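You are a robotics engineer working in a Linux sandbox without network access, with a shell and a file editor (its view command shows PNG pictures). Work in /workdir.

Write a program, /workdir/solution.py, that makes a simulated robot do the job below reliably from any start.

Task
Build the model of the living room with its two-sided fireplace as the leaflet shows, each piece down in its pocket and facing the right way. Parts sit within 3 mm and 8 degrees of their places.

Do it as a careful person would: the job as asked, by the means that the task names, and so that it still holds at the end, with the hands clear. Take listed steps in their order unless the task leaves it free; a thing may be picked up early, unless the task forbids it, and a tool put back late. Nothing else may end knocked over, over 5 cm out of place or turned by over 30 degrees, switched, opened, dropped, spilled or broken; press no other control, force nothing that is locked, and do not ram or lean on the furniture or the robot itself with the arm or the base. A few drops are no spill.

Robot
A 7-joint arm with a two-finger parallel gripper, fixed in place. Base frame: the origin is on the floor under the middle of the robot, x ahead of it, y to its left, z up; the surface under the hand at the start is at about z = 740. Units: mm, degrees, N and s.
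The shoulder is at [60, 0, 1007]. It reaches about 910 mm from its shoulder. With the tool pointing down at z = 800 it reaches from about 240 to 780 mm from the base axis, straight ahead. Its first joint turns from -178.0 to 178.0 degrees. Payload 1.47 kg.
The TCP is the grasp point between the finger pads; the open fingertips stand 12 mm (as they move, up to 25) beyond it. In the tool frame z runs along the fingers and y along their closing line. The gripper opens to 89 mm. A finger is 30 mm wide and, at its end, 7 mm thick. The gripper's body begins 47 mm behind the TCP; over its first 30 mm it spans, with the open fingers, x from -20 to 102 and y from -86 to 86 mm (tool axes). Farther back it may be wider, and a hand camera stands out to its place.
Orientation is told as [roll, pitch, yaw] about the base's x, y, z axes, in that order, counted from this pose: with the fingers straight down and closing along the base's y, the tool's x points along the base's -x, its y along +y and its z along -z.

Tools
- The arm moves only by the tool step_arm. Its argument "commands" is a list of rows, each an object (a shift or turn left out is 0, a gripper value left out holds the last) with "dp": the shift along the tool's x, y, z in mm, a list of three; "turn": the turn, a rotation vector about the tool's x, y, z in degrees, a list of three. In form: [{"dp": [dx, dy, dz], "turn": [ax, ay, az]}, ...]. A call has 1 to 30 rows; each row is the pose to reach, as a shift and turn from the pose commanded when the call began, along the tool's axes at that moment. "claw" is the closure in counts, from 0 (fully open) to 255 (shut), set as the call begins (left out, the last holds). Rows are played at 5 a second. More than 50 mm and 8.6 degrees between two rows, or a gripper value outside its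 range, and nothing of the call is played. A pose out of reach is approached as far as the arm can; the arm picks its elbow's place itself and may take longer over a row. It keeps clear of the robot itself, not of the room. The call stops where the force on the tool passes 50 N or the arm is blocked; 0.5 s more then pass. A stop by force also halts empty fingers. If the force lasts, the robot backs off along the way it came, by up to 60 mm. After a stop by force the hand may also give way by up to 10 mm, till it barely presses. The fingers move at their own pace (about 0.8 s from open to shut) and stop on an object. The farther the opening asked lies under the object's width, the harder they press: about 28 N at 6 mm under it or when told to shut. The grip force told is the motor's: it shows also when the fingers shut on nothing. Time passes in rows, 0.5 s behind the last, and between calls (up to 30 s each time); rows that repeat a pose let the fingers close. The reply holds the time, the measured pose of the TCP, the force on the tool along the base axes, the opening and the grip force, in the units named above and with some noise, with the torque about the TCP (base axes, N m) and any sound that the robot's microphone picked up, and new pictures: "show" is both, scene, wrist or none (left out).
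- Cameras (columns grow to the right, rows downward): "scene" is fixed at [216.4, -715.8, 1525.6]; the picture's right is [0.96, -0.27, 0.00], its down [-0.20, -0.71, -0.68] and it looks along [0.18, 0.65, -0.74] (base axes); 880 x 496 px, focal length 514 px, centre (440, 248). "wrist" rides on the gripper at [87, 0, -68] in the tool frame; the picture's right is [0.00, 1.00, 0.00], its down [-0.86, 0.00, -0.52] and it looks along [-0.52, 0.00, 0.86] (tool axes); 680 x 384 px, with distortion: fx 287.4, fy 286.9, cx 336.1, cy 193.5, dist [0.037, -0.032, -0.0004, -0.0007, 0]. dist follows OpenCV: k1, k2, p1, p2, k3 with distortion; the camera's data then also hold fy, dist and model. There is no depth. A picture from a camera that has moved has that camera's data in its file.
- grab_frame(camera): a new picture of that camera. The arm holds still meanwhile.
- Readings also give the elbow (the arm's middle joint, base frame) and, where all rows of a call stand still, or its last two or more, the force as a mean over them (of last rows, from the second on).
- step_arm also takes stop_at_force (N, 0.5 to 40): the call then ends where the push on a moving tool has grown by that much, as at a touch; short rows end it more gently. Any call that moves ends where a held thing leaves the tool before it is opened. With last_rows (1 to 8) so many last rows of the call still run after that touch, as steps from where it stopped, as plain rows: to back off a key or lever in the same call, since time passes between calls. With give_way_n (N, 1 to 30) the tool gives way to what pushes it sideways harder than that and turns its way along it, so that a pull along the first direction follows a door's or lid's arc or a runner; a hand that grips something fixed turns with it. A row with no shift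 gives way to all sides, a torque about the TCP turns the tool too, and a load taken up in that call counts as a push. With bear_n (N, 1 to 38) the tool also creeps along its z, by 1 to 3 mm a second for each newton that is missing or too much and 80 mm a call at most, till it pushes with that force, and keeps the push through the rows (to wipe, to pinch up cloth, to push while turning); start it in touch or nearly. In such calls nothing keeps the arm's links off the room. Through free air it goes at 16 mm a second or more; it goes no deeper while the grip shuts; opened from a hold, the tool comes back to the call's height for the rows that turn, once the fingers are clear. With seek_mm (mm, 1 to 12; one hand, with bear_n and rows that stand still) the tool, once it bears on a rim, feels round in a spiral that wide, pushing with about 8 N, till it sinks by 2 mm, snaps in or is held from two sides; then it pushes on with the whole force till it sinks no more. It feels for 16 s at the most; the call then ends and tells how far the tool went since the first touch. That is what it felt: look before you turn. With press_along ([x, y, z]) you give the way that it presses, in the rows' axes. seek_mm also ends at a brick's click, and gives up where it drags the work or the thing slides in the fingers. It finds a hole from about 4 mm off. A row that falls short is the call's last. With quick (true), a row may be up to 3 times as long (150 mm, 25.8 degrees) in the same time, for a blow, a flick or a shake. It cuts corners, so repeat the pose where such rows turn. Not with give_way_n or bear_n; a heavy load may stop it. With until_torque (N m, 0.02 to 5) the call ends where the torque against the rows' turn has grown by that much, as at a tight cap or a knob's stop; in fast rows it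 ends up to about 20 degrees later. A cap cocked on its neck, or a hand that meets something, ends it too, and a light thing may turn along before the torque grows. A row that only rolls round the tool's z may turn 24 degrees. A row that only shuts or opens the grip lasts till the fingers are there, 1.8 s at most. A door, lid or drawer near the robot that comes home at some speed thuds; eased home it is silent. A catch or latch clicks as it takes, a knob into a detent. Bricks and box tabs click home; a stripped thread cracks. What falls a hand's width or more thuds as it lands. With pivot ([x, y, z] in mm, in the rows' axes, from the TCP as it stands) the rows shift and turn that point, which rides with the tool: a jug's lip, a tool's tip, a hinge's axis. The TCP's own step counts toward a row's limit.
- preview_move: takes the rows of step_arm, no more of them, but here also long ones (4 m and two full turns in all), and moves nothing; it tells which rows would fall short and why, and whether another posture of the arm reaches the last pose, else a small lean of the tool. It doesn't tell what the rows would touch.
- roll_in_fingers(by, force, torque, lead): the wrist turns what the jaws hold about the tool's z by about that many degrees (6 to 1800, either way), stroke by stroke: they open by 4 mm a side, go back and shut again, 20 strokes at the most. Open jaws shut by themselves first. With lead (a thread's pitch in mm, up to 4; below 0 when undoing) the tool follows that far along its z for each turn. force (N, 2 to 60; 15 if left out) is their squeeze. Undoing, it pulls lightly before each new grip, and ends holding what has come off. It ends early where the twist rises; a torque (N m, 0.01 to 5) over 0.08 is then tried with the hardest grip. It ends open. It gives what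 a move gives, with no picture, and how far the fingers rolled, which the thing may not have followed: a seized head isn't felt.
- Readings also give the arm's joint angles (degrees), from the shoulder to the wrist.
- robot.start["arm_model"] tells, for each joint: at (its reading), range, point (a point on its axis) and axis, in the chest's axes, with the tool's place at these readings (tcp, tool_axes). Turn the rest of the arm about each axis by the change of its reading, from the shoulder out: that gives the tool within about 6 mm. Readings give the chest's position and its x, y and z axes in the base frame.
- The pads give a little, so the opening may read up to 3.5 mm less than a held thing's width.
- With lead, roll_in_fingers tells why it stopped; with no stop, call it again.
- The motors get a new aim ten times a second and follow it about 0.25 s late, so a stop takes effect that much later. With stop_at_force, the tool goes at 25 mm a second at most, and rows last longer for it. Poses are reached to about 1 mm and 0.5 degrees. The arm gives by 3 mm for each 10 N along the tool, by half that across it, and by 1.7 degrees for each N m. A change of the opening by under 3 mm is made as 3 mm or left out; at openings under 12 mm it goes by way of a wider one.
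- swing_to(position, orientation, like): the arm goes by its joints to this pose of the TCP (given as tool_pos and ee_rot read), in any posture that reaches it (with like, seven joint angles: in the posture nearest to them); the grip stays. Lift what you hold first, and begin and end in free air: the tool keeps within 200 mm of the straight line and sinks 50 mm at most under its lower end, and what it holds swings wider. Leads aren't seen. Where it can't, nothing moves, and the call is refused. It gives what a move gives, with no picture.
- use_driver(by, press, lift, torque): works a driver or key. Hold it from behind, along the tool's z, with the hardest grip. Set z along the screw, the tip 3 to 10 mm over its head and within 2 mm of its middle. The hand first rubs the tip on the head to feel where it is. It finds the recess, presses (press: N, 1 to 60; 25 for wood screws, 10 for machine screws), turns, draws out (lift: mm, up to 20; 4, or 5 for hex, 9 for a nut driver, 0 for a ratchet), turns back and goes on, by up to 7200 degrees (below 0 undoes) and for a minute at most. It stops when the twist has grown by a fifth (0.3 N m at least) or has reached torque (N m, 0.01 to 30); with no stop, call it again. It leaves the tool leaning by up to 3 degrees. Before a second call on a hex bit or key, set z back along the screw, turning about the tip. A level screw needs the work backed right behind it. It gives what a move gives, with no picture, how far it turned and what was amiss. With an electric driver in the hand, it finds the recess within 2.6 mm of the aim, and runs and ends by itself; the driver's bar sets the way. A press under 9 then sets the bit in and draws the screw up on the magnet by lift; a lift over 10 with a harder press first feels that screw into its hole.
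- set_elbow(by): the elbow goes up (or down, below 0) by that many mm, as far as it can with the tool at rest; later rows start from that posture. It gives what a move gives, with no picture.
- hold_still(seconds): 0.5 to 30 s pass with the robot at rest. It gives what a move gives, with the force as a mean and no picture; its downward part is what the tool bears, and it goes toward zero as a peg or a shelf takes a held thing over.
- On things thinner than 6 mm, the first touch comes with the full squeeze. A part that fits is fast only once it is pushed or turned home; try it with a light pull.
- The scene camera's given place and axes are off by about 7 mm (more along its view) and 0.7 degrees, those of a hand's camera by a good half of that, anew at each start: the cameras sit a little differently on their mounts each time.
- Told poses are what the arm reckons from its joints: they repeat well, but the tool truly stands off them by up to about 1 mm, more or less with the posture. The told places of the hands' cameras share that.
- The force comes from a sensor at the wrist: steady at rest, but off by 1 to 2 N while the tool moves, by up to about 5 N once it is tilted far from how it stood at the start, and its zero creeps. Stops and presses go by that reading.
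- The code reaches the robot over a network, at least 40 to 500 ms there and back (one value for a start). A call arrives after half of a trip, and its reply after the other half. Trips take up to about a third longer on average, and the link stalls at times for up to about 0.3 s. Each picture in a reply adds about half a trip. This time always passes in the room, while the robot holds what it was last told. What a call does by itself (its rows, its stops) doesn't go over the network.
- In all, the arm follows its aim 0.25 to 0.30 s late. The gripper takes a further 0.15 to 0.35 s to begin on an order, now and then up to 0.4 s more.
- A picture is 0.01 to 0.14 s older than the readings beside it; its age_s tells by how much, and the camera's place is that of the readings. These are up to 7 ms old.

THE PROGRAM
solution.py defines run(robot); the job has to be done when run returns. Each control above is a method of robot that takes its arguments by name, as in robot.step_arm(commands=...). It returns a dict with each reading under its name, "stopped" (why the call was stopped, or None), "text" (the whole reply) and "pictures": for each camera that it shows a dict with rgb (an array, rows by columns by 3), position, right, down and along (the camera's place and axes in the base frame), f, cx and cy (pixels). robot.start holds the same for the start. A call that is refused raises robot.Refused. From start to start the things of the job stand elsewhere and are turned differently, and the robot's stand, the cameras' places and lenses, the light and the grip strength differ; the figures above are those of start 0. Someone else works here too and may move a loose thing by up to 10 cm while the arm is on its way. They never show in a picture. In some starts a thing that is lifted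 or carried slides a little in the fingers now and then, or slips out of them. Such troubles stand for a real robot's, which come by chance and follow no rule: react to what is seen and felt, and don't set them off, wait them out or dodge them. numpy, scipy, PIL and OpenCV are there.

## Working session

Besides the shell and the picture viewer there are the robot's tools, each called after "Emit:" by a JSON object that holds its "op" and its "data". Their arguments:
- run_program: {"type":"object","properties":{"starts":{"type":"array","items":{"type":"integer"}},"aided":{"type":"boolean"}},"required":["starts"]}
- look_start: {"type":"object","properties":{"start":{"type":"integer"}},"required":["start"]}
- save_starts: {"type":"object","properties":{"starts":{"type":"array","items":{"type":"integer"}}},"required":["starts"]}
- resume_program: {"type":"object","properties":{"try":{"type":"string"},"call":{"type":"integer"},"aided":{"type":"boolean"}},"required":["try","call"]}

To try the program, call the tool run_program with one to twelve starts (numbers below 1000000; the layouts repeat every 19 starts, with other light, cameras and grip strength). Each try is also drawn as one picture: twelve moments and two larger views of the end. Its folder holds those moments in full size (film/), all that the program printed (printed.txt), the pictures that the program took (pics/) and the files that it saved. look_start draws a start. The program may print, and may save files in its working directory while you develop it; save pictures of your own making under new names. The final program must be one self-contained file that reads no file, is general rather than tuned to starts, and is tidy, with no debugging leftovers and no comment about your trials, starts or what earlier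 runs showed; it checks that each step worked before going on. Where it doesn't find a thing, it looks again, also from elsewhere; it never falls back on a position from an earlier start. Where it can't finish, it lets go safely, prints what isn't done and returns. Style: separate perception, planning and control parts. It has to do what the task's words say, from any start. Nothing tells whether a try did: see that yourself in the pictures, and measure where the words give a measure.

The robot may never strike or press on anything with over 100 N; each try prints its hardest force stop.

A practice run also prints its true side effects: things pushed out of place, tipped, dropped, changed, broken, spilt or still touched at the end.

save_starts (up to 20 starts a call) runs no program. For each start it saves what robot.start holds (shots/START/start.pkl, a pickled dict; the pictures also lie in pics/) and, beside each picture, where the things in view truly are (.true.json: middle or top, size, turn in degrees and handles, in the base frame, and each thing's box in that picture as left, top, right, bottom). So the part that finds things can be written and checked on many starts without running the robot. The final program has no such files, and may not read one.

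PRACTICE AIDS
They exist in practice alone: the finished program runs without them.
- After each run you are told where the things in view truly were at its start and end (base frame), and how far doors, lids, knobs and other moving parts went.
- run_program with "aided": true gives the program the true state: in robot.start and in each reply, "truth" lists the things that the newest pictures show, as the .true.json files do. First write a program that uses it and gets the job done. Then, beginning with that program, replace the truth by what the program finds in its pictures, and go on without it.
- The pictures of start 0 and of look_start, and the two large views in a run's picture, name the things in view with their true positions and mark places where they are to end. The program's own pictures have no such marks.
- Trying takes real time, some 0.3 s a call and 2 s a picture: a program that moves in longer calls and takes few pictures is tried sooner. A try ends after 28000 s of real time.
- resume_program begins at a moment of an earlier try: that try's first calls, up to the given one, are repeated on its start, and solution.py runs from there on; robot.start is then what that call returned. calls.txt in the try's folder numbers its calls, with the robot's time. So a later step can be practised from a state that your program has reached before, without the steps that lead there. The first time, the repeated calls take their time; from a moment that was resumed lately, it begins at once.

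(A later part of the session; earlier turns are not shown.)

View /workdir/runs/014_start5/film.png

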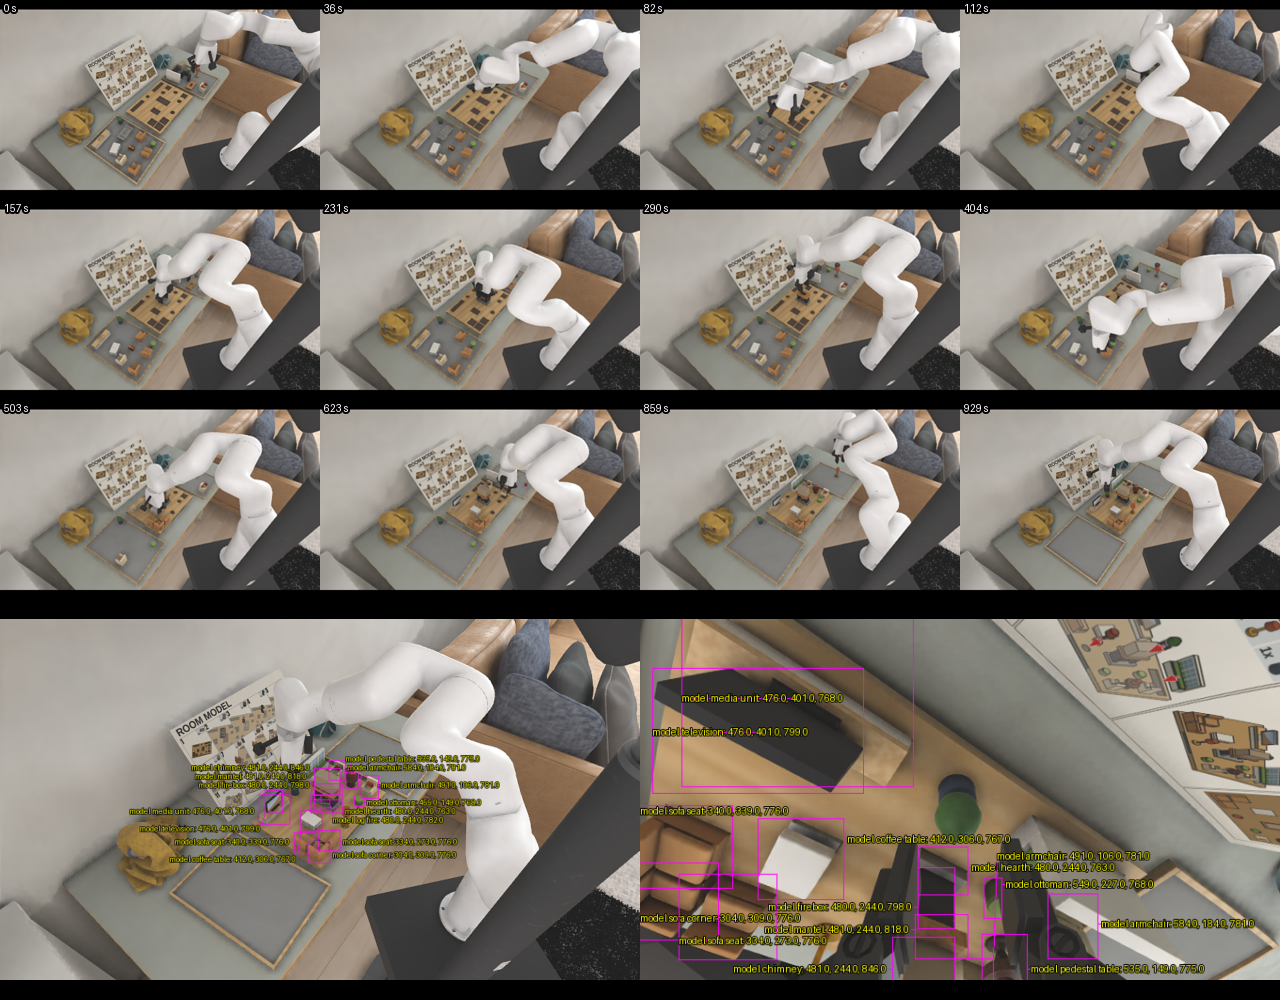

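```bash
cd /workdir && wc -l src/*.py && cat src/a_geometry.py src/b_kit.py
```

```text
  332 src/a_geometry.py
  102 src/b_kit.py
   96 src/c_robot.py
  269 src/d_vision.py
  247 src/e_finding.py
  169 src/f_planning.py
  162 src/g_grasping.py
  336 src/h_control.py
 1713 total
import copy
import itertools
from dataclasses import dataclass, field
from functools import cache, cached_property

import cv2
import numpy as np
from scipy import ndimage
from scipy.spatial import ConvexHull, cKDTree
from scipy.spatial.transform import Rotation

# ======================================================================================
# Geometry: poses are 4 x 4 matrices, lengths are in mm and angles in degrees
# ======================================================================================

UP = np.array([0.0, 0.0, 1.0])


def unit(v):
    v = np.asarray(v, float)
    return v / np.maximum(np.linalg.norm(v, axis=-1, keepdims=True), 1e-12)


def dot(a, b):
    return np.einsum("...i,...i->...", a, b)


def turn(vector):
    return Rotation.from_rotvec(vector, degrees=True).as_matrix()


def turn_vector(matrix):
    return Rotation.from_matrix(matrix).as_rotvec(degrees=True)


def make_pose(position=(0, 0, 0), rotation=np.eye(3)):
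    pose = np.eye(4)
    pose[:3, :3], pose[:3, 3] = rotation, position
    return pose


def flat_pose(x, y, z, yaw=0.0):
    return make_pose((x, y, z), turn(UP * yaw))


def inverse(pose):
    return np.linalg.inv(pose)


def apply(pose, points):
    return np.asarray(points) @ pose[:3, :3].T + pose[:3, 3]


def shifted(pose, by):
    return make_pose(pose[:3, 3] + by, pose[:3, :3])


def nudged(pose, twist):
    """The pose shifted by twist[:3] and turned about its own origin by twist[3:], in outer axes."""
    return make_pose(pose[:3, 3] + twist[:3], turn(twist[3:]) @ pose[:3, :3])


def twist_between(start, end):
    return np.r_[end[:3, 3] - start[:3, 3], turn_vector(end[:3, :3] @ start[:3, :3].T)]


def heading(vector):
    return np.degrees(np.arctan2(vector[1], vector[0]))


def direction(angle):
    return np.array([np.cos(np.radians(angle)), np.sin(np.radians(angle)), 0.0])


def wrap(angle, period=360.0):
    return (angle + period / 2) % period - period / 2


def angle_between(a, b):
    return np.degrees(np.arccos(np.clip(dot(unit(a), unit(b)), -1, 1)))


def spread(low, high, step):
    """The middles of equal cells, about one step long, that fill the interval."""
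    count = max(1, round((high - low) / step))
    return low + (np.arange(count) + 0.5) * (high - low) / count


def lattice(*axes):
    return np.stack(np.meshgrid(*axes, indexing="ij"), -1).reshape(-1, len(axes)).astype(float)


def thinned(points, step):
    """The indices of one point for each cell of that size."""
    return np.unique(np.floor(points / step + 0.37), axis=0, return_index=True)[1]


class Box:
    """A block of one material; a block of AIR is a recess in the solids listed before it."""

    def __init__(self, material, x, y, z, bevel=0.0):
        spans = [(-s / 2, s / 2) if np.isscalar(s) else s for s in (x, y, z)]
        self.material, self.bevel = material, bevel
        self.low, self.high = np.array(spans, float).T

    def contains(self, points):
        return np.all((points > self.low) & (points < self.high), -1)

    def creases(self, step):
        """Points along the edges, with the edges' directions."""
        for axis in range(3):
            axes = [(self.low[i], self.high[i]) for i in range(3)]
            if self.high[axis] - self.low[axis] > 3:
                axes[axis] = spread(self.low[axis] + 1, self.high[axis] - 1, step)
                points = lattice(*axes)
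                yield points, np.tile(np.eye(3)[axis], (len(points), 1))

    def faces(self, step):
        """Points on the faces, with their outward normals and the area each stands for."""
        for axis, side in itertools.product(range(3), (-1, 1)):
            axes = [spread(self.low[i], self.high[i], step) for i in range(3)]
            axes[axis] = [self.high[axis] if side > 0 else self.low[axis]]
            points = lattice(*axes)
            area = np.prod(np.delete(self.high - self.low, axis)) / len(points)
            yield points, np.tile(side * np.eye(3)[axis], (len(points), 1)), area


class Lathe:
    """A turned solid about an upright axis, given as (radius, height) from the bottom up."""

    bevel = 0.0

    def __init__(self, material, profile, at=(0.0, 0.0)):
        self.material, self.profile, self.centre = material, np.array(profile, float), np.r_[at, 0.0]
        radius = self.profile[:, 0].max()
        self.low = self.centre + [-radius, -radius, self.profile[0, 1]]
        self.high = self.centre + [radius, radius, self.profile[-1, 1]]

    def contains(self, points):
        p = points - self.centre
        limit = np.interp(p[..., 2], self.profile[:, 1], self.profile[:, 0], left=-1, right=-1)
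        return np.hypot(p[..., 0], p[..., 1]) < limit

    def ring(self, radius, height, step):
        angles = spread(0, 2 * np.pi, min(step / max(radius, 0.1), 1.0))
        outward = np.c_[np.cos(angles), np.sin(angles), np.zeros(len(angles))]
        return self.centre + radius * outward + UP * height, outward

    def creases(self, step):
        for radius, height in self.profile[self.profile[:, 0] > 1.5]:
            points, outward = self.ring(radius, height, step)
            yield points, np.cross(UP, outward)

    def outline(self, step):
        """Rows of radius, height, the normal's radial and upward parts, and length, along the profile."""
        line = np.vstack([(0, self.low[2]), self.profile, (0, self.high[2])])
        rows = []
        for a, b in zip(line[:-1], line[1:]):
            length, slope = np.linalg.norm(b - a), unit(b - a)
            places = spread(0, length, step) if length > 0 else []
            rows += [(*(a + slope * s), slope[1], -slope[0], length / len(places)) for s in places]
        return np.array(rows)

    def faces(self, step):
        for radius, height, radial, upward, length in self.outline(step):
            points, outward = self.ring(radius, height, step)
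            yield points, radial * outward + upward * UP, 2 * np.pi * radius * length / len(points)

    @cached_property
    def flanks(self):
        rows = self.outline(1.5)
        return rows[rows[:, 2] > 0.2]

    def limbs(self, eye):
        """Where the curved surface turns away from the eye: points, directions and normals."""
        radius, height, radial, upward, _ = self.flanks.T
        eye = eye - self.centre
        cosine = (radius - upward * (eye[2] - height) / radial) / max(np.hypot(eye[0], eye[1]), 1e-6)
        rows = np.tile(np.flatnonzero(np.abs(cosine) < 0.97), 2)
        angle = np.arctan2(eye[1], eye[0]) + np.arccos(cosine[rows]) * np.repeat([1, -1], len(rows) // 2)
        outward = np.c_[np.cos(angle), np.sin(angle), np.zeros(len(angle))]
        points = self.centre + radius[rows, None] * outward + height[rows, None] * UP
        along = radial[rows, None] * UP - upward[rows, None] * outward
        return points, along, radial[rows, None] * outward + upward[rows, None] * UP


class Samples(dict):
    """Named arrays of one length."""

    __getattr__ = dict.__getitem__

    @property
    def count(self):
        return len(next(iter(self.values())))

    def where(self, which):
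        return Samples({name: values[which] for name, values in self.items()})

    @staticmethod
    def joined(parts):
        return Samples({name: np.concatenate([part[name] for part in parts]) for name in parts[0]})


class Shape:
    """A body made of solids, with the samples by which it is found in pictures and kept clear of."""

    def __init__(self, *solids, step=2.0):
        self.solids, self.step = solids, step
        self.low = np.min([s.low for s in solids if s.material != AIR], 0)
        self.high = np.max([s.high for s in solids if s.material != AIR], 0)
        self.middle = (self.low + self.high) / 2
        self.radius = np.linalg.norm(self.high - self.middle)

    def material_at(self, points):
        material = np.zeros(points.shape[:-1], int)
        for solid in self.solids:
            material[solid.contains(points)] = solid.material
        return material

    @cached_property
    def skin(self):
        parts = []
        for solid in self.solids:
            for points, normals, area in solid.faces(1.5 * self.step):
                normals = -normals if solid.material == AIR else normals
                material = self.material_at(points - 0.05 * normals)
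                bare = (self.material_at(points + 0.05 * normals) == AIR) & (material != AIR)
                bare &= (material == solid.material) | (solid.material == AIR)
                parts.append(Samples(point=points, normal=normals, material=material,
                                     area=np.full(len(points), area)).where(bare))
        return Samples.joined(parts)

    @cached_property
    def edges(self):
        """Points on the body's edges, each with the normals, widths and materials of the two faces there."""
        parts = [Samples(point=p, along=t, bevel=np.full(len(p), s.bevel))
                 for s in self.solids for p, t in s.creases(self.step)]
        edges = Samples.joined(parts)
        first = unit(np.cross(edges.along, np.where(np.abs(edges.along[:, 2:]) > 0.9, [1.0, 0, 0], UP)))
        second = np.cross(edges.along, first)
        angles = spread(0, 2 * np.pi, 2 * np.pi / 48)
        ring = np.cos(angles)[:, None] * first[:, None] + np.sin(angles)[:, None] * second[:, None]
        empty = self.material_at(edges.point[:, None] + 0.2 * ring) == AIR
        outward = unit((ring * empty[..., None]).sum(1))
        bend = (np.pi * empty.mean(1) - np.pi / 2)[:, None, None]
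        sideways = np.cross(edges.along, outward)[:, None] * np.array([1, -1])[:, None]
        normals = np.cos(bend) * outward[:, None] + np.sin(bend) * sideways
        runs = np.cos(bend) * sideways - np.sin(bend) * outward[:, None]
        walk = edges.point[:, None, None] + runs[:, :, None] * np.arange(0.5, 12, 0.5)[:, None]
        under = self.material_at(walk - 0.1 * normals[:, :, None])
        same = (under == under[..., :1]) & (self.material_at(walk + 0.3 * normals[:, :, None]) == AIR)
        edges.update(point=edges.point - 0.4 * (edges.bevel * (bend[:, 0, 0] > 0.1))[:, None] * outward,
                     outward=outward, bend=np.degrees(2 * bend[:, 0, 0]), normals=normals,
                     spans=runs * 0.5 * (1 + np.cumprod(same, -1).sum(-1))[..., None], materials=under[..., 0])
        real = empty.any(1) & ~empty.all(1)
        real &= (np.abs(edges.bend) > 25) | (edges.materials[:, 0] != edges.materials[:, 1])
        edges = edges.where(real)
        twins = cKDTree(np.c_[edges.point, 3 * np.abs(edges.along)]).query_pairs(0.5 * self.step, output_type="ndarray")
        return edges.where(~np.isin(np.arange(edges.count), twins[:, 1]))

    @cached_property
    def folds(self):
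        """In how many ways the body looks the same when turned about its upright axis; 0 if it is round."""
        inside = self.skin.point - 0.3 * self.skin.normal
        alike = [np.mean(self.material_at(inside @ turn(UP * angle)) == self.material_at(inside)) > 0.96 for angle in (37, 180)]
        return 0 if alike[0] else 2 if alike[1] else 1

    @cached_property
    def centre_of_mass(self):
        return np.argwhere(self.core).mean(0) + 0.5 + self.low

    @cached_property
    def rests(self):
        """The poses in which the body lies still on level ground under its middle, the upright one first."""
        corners = self.edges.point[ConvexHull(self.edges.point).vertices]
        span = np.arange(-24, 25)
        tips = lattice(span, span if self.folds else [0], [0])
        sides = {0: [(90, 0, 0)], 2: [(90, 0, 0), (0, 90, 0)], 1: [(90, 0, 0), (0, 90, 0), (-90, 0, 0), (0, -90, 0)]}
        rests = [np.eye(4)]
        for side in sides[self.folds] + [(180, 0, 0)]:
            rotations = turn(tips) @ turn(side)
            heights = (rotations[:, 2] @ (self.centre_of_mass - corners).T).max(1) + 0.004 * np.linalg.norm(tips, axis=1)
            dips = (ndimage.minimum_filter(heights.reshape(len(span), -1), 5).ravel() == heights) & (np.abs(tips).max(1) < 24)
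            if dips.any():
                rotation = rotations[np.where(dips, heights, np.inf).argmin()]
                rests.append(make_pose(np.r_[-(rotation @ self.middle)[:2], -(corners @ rotation[2]).min()], rotation))
        return rests

    @cached_property
    def core(self):
        """Millimetre cells that lie well inside the body."""
        axes = [np.arange(a + 0.5, b + 0.5) for a, b in zip(self.low, self.high)]
        cells = lattice(*axes)
        inside = np.ones(len(cells), bool)
        for offset in 0.7 * np.vstack([np.eye(3), -np.eye(3)]):
            inside[inside] = self.material_at(cells[inside] + offset) != AIR
        return inside.reshape([len(a) for a in axes])

    def hides(self, points, eye):
        """Which of the points, in the body's own axes, the body hides from the eye."""
        rays = unit(eye - points)
        rays[np.abs(rays) < 1e-9] = 1e-9
        a, b = (self.low - points) / rays, (self.high - points) / rays
        enter, leave = np.maximum(np.minimum(a, b).max(1), 0.5), np.maximum(a, b).min(1)
        hidden = leave > enter + 1
        if hidden.any():
            enter, depth = enter[hidden], (leave - enter)[hidden]
            steps = enter[:, None] + depth[:, None] * spread(0, 1, 2 / depth.max())
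            cells = (points[hidden, None] + rays[hidden, None] * steps[..., None] - self.low).astype(int)
            cells = np.minimum(cells, np.array(self.core.shape) - 1)
            hidden[hidden] = self.core[cells[..., 0], cells[..., 1], cells[..., 2]].any(1)
        return hidden

    def contours(self, eye):
        """The edges and limbs that face the eye, with their kind and the faces that show beside them."""
        edges = self.edges
        facing = dot(edges.normals, unit(eye - edges.point)[:, None]) > 0
        rim = (facing.sum(1) == 1) & (edges.bend > 0)
        parts = [Samples(point=edges.point, along=edges.along, outward=edges.outward, rim=rim, bend=edges.bend,
                         spans=edges.spans, facing=facing, materials=edges.materials).where(rim | facing.all(1))]
        for solid in self.solids:
            if isinstance(solid, Lathe) and solid.material != AIR:
                points, along, normals = solid.limbs(eye)
                n = len(points)
                parts.append(Samples(point=points, along=along, outward=normals, rim=np.ones(n, bool),
                                     bend=np.full(n, 90.0), spans=np.repeat(-solid.profile[:, 0].max() * normals[:, None], 2, 1),
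                                     facing=np.tile([True, False], (n, 1)), materials=np.full((n, 2), solid.material)
                                     ).where(self.material_at(points + 0.2 * normals) == AIR))
        contours = Samples.joined(parts)
        return contours.where(~self.hides(contours.point + 0.3 * contours.outward, eye))


# ======================================================================================
# The kit: each piece stands on its origin, and its front, if it has one, looks along -y
# ======================================================================================

(AIR, WOOD, POCKET, STONE, BLACK, CORK, TAUPE, TAN, WHITE, BIRCH, SCREEN, GREEN, CREAM, CUSHION, WALNUT,
 FLAME, RED, SHADE, BRASS, LEAF, NAVY, GLASS, LAWN, FELT) = range(24)


# How each material's upper faces look in the light that gives the plate its colour here.
PAINTS = {WOOD: [(190, 156, 110)], POCKET: [(93, 81, 73)], STONE: [(141, 135, 127)], BLACK: [(60, 60, 59)],
          CORK: [(172, 124, 77)], TAUPE: [(161, 142, 119)], TAN: [(180, 133, 88)], WHITE: [(215, 211, 203)],
          BIRCH: [(199, 164, 119)], SCREEN: [(165, 188, 212), (170, 134, 107), (185, 185, 190)], GREEN: [(130, 156, 84)],
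          CREAM: [(200, 186, 155)], CUSHION: [(140, 66, 48)], WALNUT: [(89, 68, 57)], FLAME: [(205, 122, 52)],
          RED: [(165, 66, 58), (128, 70, 65)], SHADE: [(168, 91, 61)], BRASS: [(160, 122, 48)], LEAF: [(78, 108, 66)],
          NAVY: [(62, 69, 84)], GLASS: [(150, 178, 200), (130, 165, 130), (195, 205, 200)], LAWN: [(88, 112, 62)],
          FELT: [(125, 124, 121)]}


def flame(y, tip):
    return Lathe(FLAME, [(3.8, 16), (4.9, 19), (0.3, tip)], (0, y))


SHAPES = {
    "hearth": Shape(Box(STONE, 44, 84, (0, 16)), Box(AIR, 19, 29, (11, 16)),
                    Box(AIR, 31, (21.5, 34.5), (11, 16)), Box(AIR, 31, (-34.5, -21.5), (11, 16))),
    "fire": Shape(Box(WALNUT, 18, 28, (0, 16)), flame(-8.5, 26), flame(0, 30), flame(8.5, 26)),
    "firebox": Shape(Box(BLACK, 30, 68, (0, 46)), Box(AIR, 30, 44, (0, 36)), Box(BLACK, 14, 30, (46, 63))),
    "mantel": Shape(Box(CORK, 42, 78, (0, 10)), Box(AIR, 15, 31, (0, 10))),
    "chimney": Shape(Box(TAUPE, 32, 64, (0, 46))),
    "corner": Shape(Box(TAN, 42, 42, (0, 20), 1), Box(TAN, 42, (11, 21), (20, 42), 1.5),
                    Box(TAN, (11, 21), (-21, 11), (20, 42), 1.5), Box(TAN, (-20.8, 11), (-20.8, 11), (20, 24), 2)),
    "seat": Shape(Box(TAN, 42, 42, (0, 20), 1), Box(TAN, 42, (11, 21), (20, 42), 1.5),
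                  Box(TAN, 41.6, (-20.8, 11), (20, 24), 2)),
    "coffee table": Shape(Box(WHITE, 36, 52, (0, 8), 1), Box(WHITE, 26, 42, (8, 15)), Box(WHITE, 36, 52, (15, 24), 1)),
    "media unit": Shape(Box(WHITE, 104, 26, (0, 19)), Box(BIRCH, 104, 26, (19, 26)), Box(AIR, 33, 17, (22, 26))),
    "television": Shape(Box(BLACK, 33, 16, (0, 3)), Box(BLACK, 10, 5, (3, 8)), Box(BLACK, 64, 7, (8, 45)),
                        Box(SCREEN, 60, (-3.5, -2), (10, 43))),
    "armchair": Shape(Box(CREAM, 36, 38, (0, 23)), Box(CREAM, 36, (10, 19), (23, 52), 1.5),
                      Box(CREAM, (12, 18), (-19, 10), (23, 34), 1.5), Box(CREAM, (-18, -12), (-19, 10), (23, 34), 1.5),
                      Box(CUSHION, 21, (3, 10), (23, 40), 2.5)),
    "ottoman": Shape(Lathe(GREEN, [(13.5, 0), (13.5, 21), (12, 24.2)])),
    "pedestal": Shape(Lathe(WALNUT, [(14, 0), (14, 7), (6, 8), (4, 14), (4, 31), (20, 31), (20, 40)]),
                      Lathe(AIR, [(8, 35), (8, 40)])),
    "vase": Shape(Lathe(RED, [(7.2, 0), (7.2, 6.3), (8.7, 9.3), (9.9, 16.5), (10.1, 22), (7.6, 26.5), (8, 28.5)])),
    "window": Shape(Box(WHITE, 104, 26, (0, 18)), Box(WHITE, 104, (3, 13), (18, 76)),
                    Box(LAWN, 103, (-12.7, 3), (18, 24), 1.5), Box(GLASS, 94, (3, 4), (32, 70))),
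    "lamp": Shape(Lathe(BRASS, [(12.7, 0), (12.7, 7), (2.7, 8), (2.7, 54)]), Lathe(SHADE, [(13, 54), (11.4, 74)])),
    "plant": Shape(Lathe(NAVY, [(12, 0), (12, 23), (10, 24)]), Lathe(LEAF, [(8.5, 24), (12, 28.5), (13.3, 37), (9, 48.5), (0.5, 55)])),
}

PLATE_SIZE = np.array([340.0, 250.0, 20.0])
POCKET_DEPTH = 5.0
BACK_OF_WORKPLACE = 170.0  # farther behind the plate's middle stand the leaflet, the wall and other things

# The pockets' middles and sizes, with x to the right and y upward as in the leaflet's view from above.
POCKETS = [((25, 0), (45, 85)), ((-138, -93), (43, 43)), ((-138, -46), (43, 43)), ((-91, -93), (43, 43)),
           ((-98, 98), (105, 27)), ((-66, -12), (37, 53)), ((138, 42), (39, 37)), ((138, -80), (39, 37)),
           ((104, 100), (105, 27)), ((82, 42), (28,)), ((82, -80), (28,)), ((132, -19), (29,)),
           ((-14, -96), (27,)), ((-4, 98), (25,))]


def pocket(material, middle, size, low, high):
    if len(size) == 1:
        return Lathe(material, [(size[0] / 2, low), (size[0] / 2, high)], middle)
    return Box(material, *[(m - s / 2, m + s / 2) for m, s in zip(middle, size)], (low, high))


PLATE = Shape(Box(WOOD, *PLATE_SIZE[:2], (-PLATE_SIZE[2], 0)),
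              Box(POCKET, *(PLATE_SIZE[:2] - 8), (-POCKET_DEPTH - 2, -POCKET_DEPTH)),
              *[pocket(AIR, middle, size, -POCKET_DEPTH, 0) for middle, size in POCKETS], step=3.0)
TRAY_FLOOR = 5.0
TRAY = Shape(Box(WOOD, 233, 323, (0, 10)), Box(FELT, 220, 310, (4, TRAY_FLOOR)), Box(AIR, 220, 310, (TRAY_FLOOR, 10)), step=3.0)


@dataclass(eq=False)
class Step:
    """A piece's place: on the plate or on an earlier step's piece, and how deep it goes in."""

    kind: str
    x: float = 0.0
    y: float = 0.0
    yaw: float = 0.0
    on: str = "plate"
    floor: float = -POCKET_DEPTH
    depth: float = POCKET_DEPTH

    @property
    def place(self):
        return flat_pose(self.x, self.y, self.floor, self.yaw)


LEAFLET = [
    Step("hearth", 25, 0), Step("fire", on="hearth", floor=11), Step("firebox", on="hearth", floor=11),
    Step("mantel", on="firebox", floor=46, depth=17), Step("chimney", on="firebox", floor=56, depth=7),
    Step("corner", -138, -93, 180), Step("seat", -138, -46, 90), Step("seat", -91, -93, 180),
    Step("media unit", -98, 98), Step("coffee table", -66, -12), Step("television", on="media unit", floor=22, depth=4),
    Step("armchair", 138, 42, -90), Step("armchair", 138, -80, -90), Step("ottoman", 82, 42), Step("ottoman", 82, -80),
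    Step("pedestal", 132, -19), Step("vase", on="pedestal", floor=35),
    Step("window", 104, 100), Step("lamp", -14, -96), Step("plant", -4, 98),
]
```

```bash
cd /workdir && cat src/c_robot.py src/d_vision.py
```

```text
# ======================================================================================
# The robot's body: hand outline and arm kinematics
# ======================================================================================

FULL_OPENING = 88.8
HAND_DOWN = np.diag([-1.0, 1.0, -1.0])


def tool_pose(reading):
    return make_pose(reading["tool_pos"], Rotation.from_euler("xyz", reading["ee_rot"], degrees=True).as_matrix() @ HAND_DOWN)


def tip_length(opening):
    """How far the fingertips stand beyond the TCP; their links swing them forward as they close."""
    return np.sqrt(55.0 ** 2 - (opening / 2 - 8.9) ** 2) - 30.0


def finger_blocks(opening):
    """Both fingers and their links as boxes in the tool frame: rows of (low corner, high corner)."""
    # Half width, thickness from the pad's face outward, and the span back from the tip.
    sections = [(15.5, 0, 7, 0, 42), (11, 7, 12.5, 9, 42), (14, 0, 17, 38, 56), (14, -5, 12, 56, 75),
                (7, 17, 30, 47, 85), (7, 30, 44, 58, 90)]
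    tip, blocks = tip_length(opening), []
    for (half, inner, outer, near, far), side in itertools.product(sections, (1, -1)):
        y = sorted(side * (opening / 2 + np.array([inner, outer])))
        blocks.append([(-half, y[0], tip - far), (half, y[1], tip - near)])
    return np.array(blocks)


BODY_BLOCKS = np.array([[(-30, -53, -90), (30, 53, -47)], [(-58, -53, -150), (38, 53, -80)],
                        [(72, -17, -100), (110, 17, -62)], [(30, -8, -135), (90, 8, -85)],
                        [(-45, -55, -195), (45, 55, -150)]], float)


class Kinematics:
    """Forward and inverse kinematics, for many poses at a time."""

    def __init__(self, start):
        model, chest = start["arm_model"], np.array(start["chest position"])
        self.reference = np.array(model["at"])
        self.limits = np.array(model["range"]) + [6, -6]
        self.limits[3, 0] = 42  # short of the stretched elbow
        self.points, self.axes = np.array(model["point"]) + chest, unit(model["axis"])
        self.home = make_pose(np.array(model["tcp"]) + chest, tool_pose(start)[:3, :3])
        self.shoulder = self.points[1]

    def forward(self, joints):
        """The tool poses, and each joint's point and axis, for rows of joint angles."""
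        chain, points, axes = np.tile(np.eye(4), (len(joints), 1, 1)), [], []
        for point, axis, angle in zip(self.points, self.axes, np.radians(joints - self.reference).T):
            points.append(chain[:, :3, :3] @ point + chain[:, :3, 3])
            axes.append(chain[:, :3, :3] @ axis)
            cross = np.cross(np.eye(3), axis)
            link = np.tile(np.eye(4), (len(joints), 1, 1))
            link[:, :3, :3] += np.sin(angle)[:, None, None] * cross + (1 - np.cos(angle))[:, None, None] * cross @ cross
            link[:, :3, 3] = point - link[:, :3, :3] @ point
            chain = chain @ link
        return chain @ self.home, np.stack(points, 1), np.stack(axes, 1)

    def solve(self, poses):
        """Joint angles with the elbow up for the poses, and which of the poses they reach."""
        poses = np.array(poses)
        bearing = heading((poses[:, :3, 3] - self.shoulder).T)
        joints = np.tile([0.0, 15, 0, 95, 0, 65, 0], (len(poses), 1))
        joints[:, 0] = bearing
        joints[:, 6] = wrap(bearing - np.array([split_turn(pose[:3, :3])[0] for pose in poses]) + 180)
        for _ in range(22):
            reached, points, axes = self.forward(joints)
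            error = np.c_[(poses - reached)[:, :3, 3] / 300,
                          np.radians(turn_vector(poses[:, :3, :3] @ reached[:, :3, :3].transpose(0, 2, 1)))]
            jacobian = np.concatenate([np.cross(axes, reached[:, None, :3, 3] - points) / 300, axes], 2)
            jacobian[:, 2] = 0
            step = np.linalg.solve(jacobian @ jacobian.transpose(0, 2, 1) + 3e-4 * np.eye(7), jacobian @ error[..., None])
            step = np.degrees(step[..., 0])
            joints += step * np.minimum(1, 25 / np.maximum(np.abs(step).max(1, keepdims=True), 1e-9))
            joints[:, 6] = wrap(joints[:, 6])
            joints[:, :6] = np.clip(joints[:, :6], *self.limits[:6].T)
        return joints, (np.linalg.norm(error, axis=1) < 2e-3) & (np.abs(joints[:, 6]) < self.limits[6, 1])


def lean_of(rotation):
    """The shortest turn that takes the hand from straight down to where it points."""
    axis = np.cross(-UP, rotation[:, 2])
    return unit(axis) * angle_between(-UP, rotation[:, 2])


def split_turn(rotation):
    """The hand's orientation as a yaw about the vertical, followed by a lean."""
    lean = lean_of(rotation)
    return heading(-(turn(-lean) @ rotation)[:, 0]), lean


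def hand_turn(yaw, lean=(0, 0, 0)):
    return turn(lean) @ turn(UP * yaw) @ HAND_DOWN


# ======================================================================================
# Perception: pictures, edge fitting, the plate and the camera's mount
# ======================================================================================


@dataclass(eq=False)
class Body:
    """A shape at a pose."""

    shape: Shape
    pose: np.ndarray
    kind: str = ""

    @property
    def middle(self):
        return apply(self.pose, self.shape.middle)

    @property
    def points(self):
        return apply(self.pose, np.vstack([self.shape.skin.point, self.shape.edges.point]))

    def covers(self, points):
        """Which of the points lie over or under the body's bounding box."""
        return np.all(np.abs(apply(inverse(self.pose), points) - self.shape.middle)[..., :2] < self.shape.high[:2], -1)

    def overlaps(self, other):
        if np.linalg.norm(self.middle - other.middle) > self.shape.radius + other.shape.radius:
            return False
        inner = apply(inverse(other.pose) @ self.pose, self.shape.skin.point - 2 * self.shape.skin.normal)
        return np.mean(other.shape.material_at(inner) != AIR) > 0.04

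    def hides(self, points, eye):
        local = inverse(self.pose)
        return self.shape.hides(apply(local, points), apply(local, eye))


def told_camera(picture):
    left, _, right = np.linalg.svd(np.c_[picture["right"], picture["down"], picture["along"]])
    return make_pose(picture["position"], left @ right)


def sample(image, pixels, interpolation=cv2.INTER_LINEAR):
    """The image's values at an array of pixel places."""
    flat = np.asarray(pixels, np.float32).reshape(-1, 2)
    padded = np.resize(flat, (len(flat) // 512 + 1, 512, 2))
    values = cv2.remap(image, padded, None, interpolation, borderMode=cv2.BORDER_REPLICATE)
    return values.reshape(-1, *image.shape[2:])[:len(flat)].reshape(*pixels.shape[:-1], *image.shape[2:])


class View:
    """A picture with its camera; for the hand's camera also the hand as it stood."""

    def __init__(self, reading, camera="wrist", mount=np.eye(4), gain=1.0):
        picture = reading["pictures"][camera]
        self.image = cv2.GaussianBlur((picture["rgb"] * gain).astype(np.float32), (0, 0), 0.6)
        self.size = np.array(self.image.shape[1::-1])
        self.focal = np.array([picture["f"], picture.get("fy", picture["f"])])
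        self.centre = np.array([picture["cx"], picture["cy"]])
        self.distortion = picture.get("dist", np.zeros(5))
        self.told = told_camera(picture)
        self.pose = self.told @ mount
        self.tool = tool_pose(reading)
        self.fingers = finger_blocks(reading["gripper_width"]) if camera == "wrist" else None

    @property
    def eye(self):
        return self.pose[:3, 3]

    def project(self, points):
        """Pixel places; points behind or far beside the camera land outside the picture."""
        local = (points - self.eye) @ self.pose[:3, :3]
        depth = np.maximum(local[..., 2], 1e-3)
        x, y = np.clip(local[..., 0] / depth, -1.6, 1.6), np.clip(local[..., 1] / depth, -1.1, 1.1)
        k1, k2, p1, p2, k3 = self.distortion
        square = x * x + y * y
        scale = 1 + square * (k1 + square * (k2 + square * k3))
        return self.centre + self.focal * np.stack([x * scale + 2 * p1 * x * y + p2 * (square + 2 * x * x),
                                                    y * scale + 2 * p2 * x * y + p1 * (square + 2 * y * y)], -1)

    def scale_at(self, points):
        """Pixels to the millimetre."""
        return self.focal[0] / np.maximum((points - self.eye) @ self.pose[:3, 2], 1)

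    def frames(self, pixels, border=3):
        return np.all((pixels > border) & (pixels < self.size - 1 - border), -1)

    @cached_property
    def open_mask(self):
        """1 where the picture shows the room, 0 at the fingers and the border."""
        mask = np.zeros(self.image.shape[:2], np.uint8)
        mask[2:-2, 2:-2] = 1
        for block in [] if self.fingers is None else self.fingers[:6]:
            corners = self.project(apply(self.tool, lattice(*(block + [[-1.5], [1.5]]).T)))
            cv2.fillConvexPoly(mask, cv2.convexHull(corners.round().astype(np.int32)), 0)
        return mask

    def behind_fingers(self, points):
        local = inverse(self.tool)
        points, eye = apply(local, points)[:, None], apply(local, self.eye)
        rays = eye - points + 1e-9
        a, b = (self.fingers[:, 0] - 1.2 - points) / rays, (self.fingers[:, 1] + 1.2 - points) / rays
        return (np.maximum(np.minimum(a, b).max(-1), 0) < np.minimum(np.maximum(a, b).min(-1), 1)).any(1)

    def shows(self, points, others=()):
        """Which points are in the picture and hidden neither by the fingers nor by the other bodies."""
        pixels = self.project(points)
        shown = self.frames(pixels)
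        doubtful = shown & (sample(self.open_mask, pixels, cv2.INTER_NEAREST) == 0)
        if doubtful.any() and self.fingers is not None:
            shown[doubtful] = ~self.behind_fingers(points[doubtful])
        if shown.any():
            middle = points[shown].mean(0)
            ray, extent = unit(self.eye - middle), np.linalg.norm(points[shown] - middle, axis=1).max()
            for body in others:
                if np.linalg.norm(np.cross(body.middle - middle, ray)) < extent + body.shape.radius:
                    shown[shown] = ~body.hides(points[shown], self.eye)
        return shown


def visible_contours(view, shape, pose, others):
    """The shape's contours that the view shows, each weighted by how sharply it can be placed."""
    contours = shape.contours(apply(inverse(pose), view.eye))
    contours = contours.where(view.shows(apply(pose, contours.point + 0.3 * contours.outward), others))
    points = apply(pose, contours.point)
    across = unit(np.cross(contours.along @ pose[:3, :3].T, points - view.eye))
    face_widths = np.abs(dot(contours.spans @ pose[:3, :3].T, across[:, None])) * view.scale_at(points)[:, None]
    crowding = np.clip(np.where(contours.facing, face_widths, np.inf).min(1) / 4.5, 0.3, 1) ** 2
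    two_coloured = contours.materials[:, 0] != contours.materials[:, 1]
    weight = np.select([contours.rim, two_coloured, contours.bend > 0], [1.0, 0.5, 0.4], 0.1)
    shadowed = points[:, 2] < apply(pose, shape.edges.point)[:, 2].min() + 1
    foreshortening = np.linalg.norm(np.cross(contours.along @ pose[:3, :3].T, unit(points - view.eye)), axis=1)
    contours["weight"] = weight * crowding * np.where(shadowed, 0.3, 1) * foreshortening
    return contours


def find_edges(view, contours, pose, reach):
    """For each contour point the nearby edge in the picture, as a plane that the point should lie in."""
    points, along = apply(pose, contours.point), contours.along @ pose[:3, :3].T
    pixels = view.project(points)
    tangent = unit(view.project(points + 0.5 * along) - pixels)
    normal = tangent[:, ::-1] * [-1, 1]
    places = np.arange(-reach - 1, reach + 1.1, 0.5)
    line = pixels[:, None] + places[:, None] * normal[:, None]
    profile = sum(sample(view.image, line + side * tangent[:, None], cv2.INTER_CUBIC) for side in (-1.2, 0, 1.2)) / 3
    change = profile[:, 2:] - profile[:, :-2]
    slope = np.sqrt((change ** 2).mean(-1) + 3 * change.var(-1))
    before, here, after, places = slope[:, :-2], slope[:, 1:-1], slope[:, 2:], places[2:-2]
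    merit = ((here >= before) & (here > after)) * here * np.exp(-0.5 * (places / (0.6 * reach)) ** 2)
    best = np.arange(len(points)), merit.argmax(1)
    offset = places[best[1]] + 0.25 * np.clip((before - after)[best] / ((before - 2 * here + after)[best] - 1e-6), -2, 2)
    strength = np.clip((here[best] - 1.5) / 7, 0, 1) * (merit[best] > 0)
    gradient = np.stack([dot(view.project(points + 0.5 * axis) - pixels, normal) * 2 for axis in np.eye(3)], 1)
    return Samples(point=contours.point, gradient=gradient, level=dot(gradient, points) + offset, offset=offset,
                   strength=strength, expected=contours.weight, weight=contours.weight * strength)


def twist_rows(points, gradient, frame):
    """How the edge offsets change with a shift along and a turn about the frame's axes."""
    axes = frame[:3, :3]
    return np.c_[gradient @ axes, np.radians(np.cross(points - frame[:3, 3], gradient) @ axes)]


def moved_in(frame, twist, pose):
    return frame @ make_pose(twist[:3], turn(twist[3:])) @ inverse(frame) @ pose


def robust_weights(errors, scale):
    return 1 / (1 + (errors / scale) ** 2) ** 2


def fit_pose(shape, pose, views, others, freedom, reaches, frame=None):
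    """The pose near the given one at which the shape's contours lie on the pictures' edges.

    freedom tells how far the pose may be off: along and about the axes of the frame, which by
    default is level and lies in the shape's middle.
    """
    frame = make_pose(apply(pose, shape.middle)) if frame is None else frame
    prior, start, twist, contours = np.diag(1 / np.square(freedom, dtype=float)), pose, np.zeros(6), None
    for count, reach in enumerate(reaches):
        if count % 2 == 0:
            contours = [(view, visible_contours(view, shape, pose, others)) for view in views]
        found = [find_edges(view, seen, pose, reach) for view, seen in contours if seen.count]
        if not found:
            break
        edges = Samples.joined(found)
        rows, step = twist_rows(apply(pose, edges.point), edges.gradient, shifted(frame, frame[:3, :3] @ twist[:3])), np.zeros(6)
        for scale in reach * np.array([1.5, 0.8, 0.5, 0.35]):
            weighted = rows.T * edges.weight * robust_weights(edges.offset - rows @ step, scale)
            step = np.linalg.solve(weighted @ rows + prior, weighted @ edges.offset - prior @ twist)
        twist += step
        pose = moved_in(frame, twist, start)
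    return pose


def edge_support(shape, pose, views, others):
    """The share of the shape's contours that lie on edges, and how much contour there is to see."""
    found, expected = 0.0, 1e-6
    for view in views:
        contours = visible_contours(view, shape, pose, others)
        if contours.count:
            edges = find_edges(view, contours, pose, 2.5)
            found += edges.weight @ np.exp(-0.5 * (edges.offset / 0.9) ** 2)
            expected += edges.expected.sum()
    return found / expected, expected


def search_plate(views, centre, extent, yaws, cell):
    """The plate's pose within the extent round the centre, by its pattern of light wood and dark pockets."""
    half = round(240 / cell)
    axis = cell * np.arange(-round(extent / cell) - half, round(extent / cell) + half + 1)
    ground = lattice(axis, axis, [0]) + centre
    wood, votes = np.zeros(len(ground)), np.zeros(len(ground))
    for view in views:
        pixels = view.project(ground)
        shown = sample(view.open_mask, pixels, cv2.INTER_NEAREST)
        red, _, blue = sample(view.image, pixels).T
        wood += shown * np.clip(((red - blue) / (red + 60) - 0.2) * 12, -1, 1)
        votes += shown
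    wood = (wood / np.maximum(votes, 1)).reshape(len(axis), -1).astype(np.float32)
    patch = lattice(*[cell * np.arange(-half, half + 1)] * 2, [-1])
    outside = (np.abs(patch[:, :2]) - PLATE_SIZE[:2] / 2).max(1)
    top = PLATE.material_at(patch) == WOOD
    pockets, surround = ~top & (outside < 0), (outside > 0) & (outside < 20)
    pattern = (top / top.sum() - 0.7 * pockets / pockets.sum() - 0.3 * surround / surround.sum()) / 2
    pattern = pattern.reshape(2 * half + 1, -1).astype(np.float32)
    found = []
    for yaw in yaws:
        turned = cv2.warpAffine(pattern, cv2.getRotationMatrix2D((half, half), float(yaw), 1), pattern.shape)
        _, score, _, (column, row) = cv2.minMaxLoc(cv2.matchTemplate(wood, turned, cv2.TM_CCORR))
        found.append((score, centre[0] + axis[row + half], centre[1] + axis[column + half], yaw))
    score, x, y, yaw = max(found)
    return flat_pose(x, y, centre[2], yaw), score


def white_balance(views, plate):
    """The gains that give the bare plate its usual colour."""
    skin = PLATE.skin
    points = apply(plate, skin.point[(skin.normal[:, 2] > 0.9) & (skin.material == WOOD)][::7])
    return PAINTS[WOOD][0] / np.median([np.median(sample(v.image, v.project(points[v.shows(points)])), 0) for v in views], 0)


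def calibrate(views, plate):
    """The camera's true place on its mount and the plate's pose, from views of the bare plate."""
    measured = []
    for view in views:
        near = heading(plate[:3, 0]) + np.arange(-6, 6.1, 1.5)
        pose, _ = search_plate([view], plate[:3, 3], 50, near, 2.5)
        pose = fit_pose(PLATE, pose, [view], [], [20, 20, 20, 2, 2, 3], (12, 9, 6, 4, 3, 2))
        if edge_support(PLATE, pose, [view], [])[0] > 0.45:
            edges = find_edges(view, visible_contours(view, PLATE, pose, []), pose, 2)
            edges.update(level=edges.level - edges.gradient @ view.eye, gradient=edges.gradient @ view.pose[:3, :3])
            measured.append((view, edges))
    if len(measured) < 4:
        return None
    mount, prior = np.eye(4), np.diag(np.r_[np.full(6, 1e-3), 1e-4, 1e-4, 1e-3, 1, 1, 1e-3])
    for scale in (30, 10, 4, 2, 1, 1, 0.7, 0.7):
        rows, errors = [], []
        for view, edges in measured:
            camera, points = view.told @ mount, apply(plate, edges.point)
            gradient = edges.gradient @ camera[:3, :3].T
            rows.append(np.c_[-twist_rows(points, gradient, camera), twist_rows(points, gradient, make_pose(plate[:3, 3]))])
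            errors.append(edges.level - dot(gradient, points - camera[:3, 3]))
        rows, errors = np.vstack(rows), np.concatenate(errors)
        weighted = rows.T * np.concatenate([edges.weight for _, edges in measured]) * robust_weights(errors, scale)
        step = np.linalg.solve(weighted @ rows + prior, weighted @ errors)
        mount, plate = mount @ nudged(np.eye(4), step[:6]), nudged(plate, step[6:])
    return mount, plate
```

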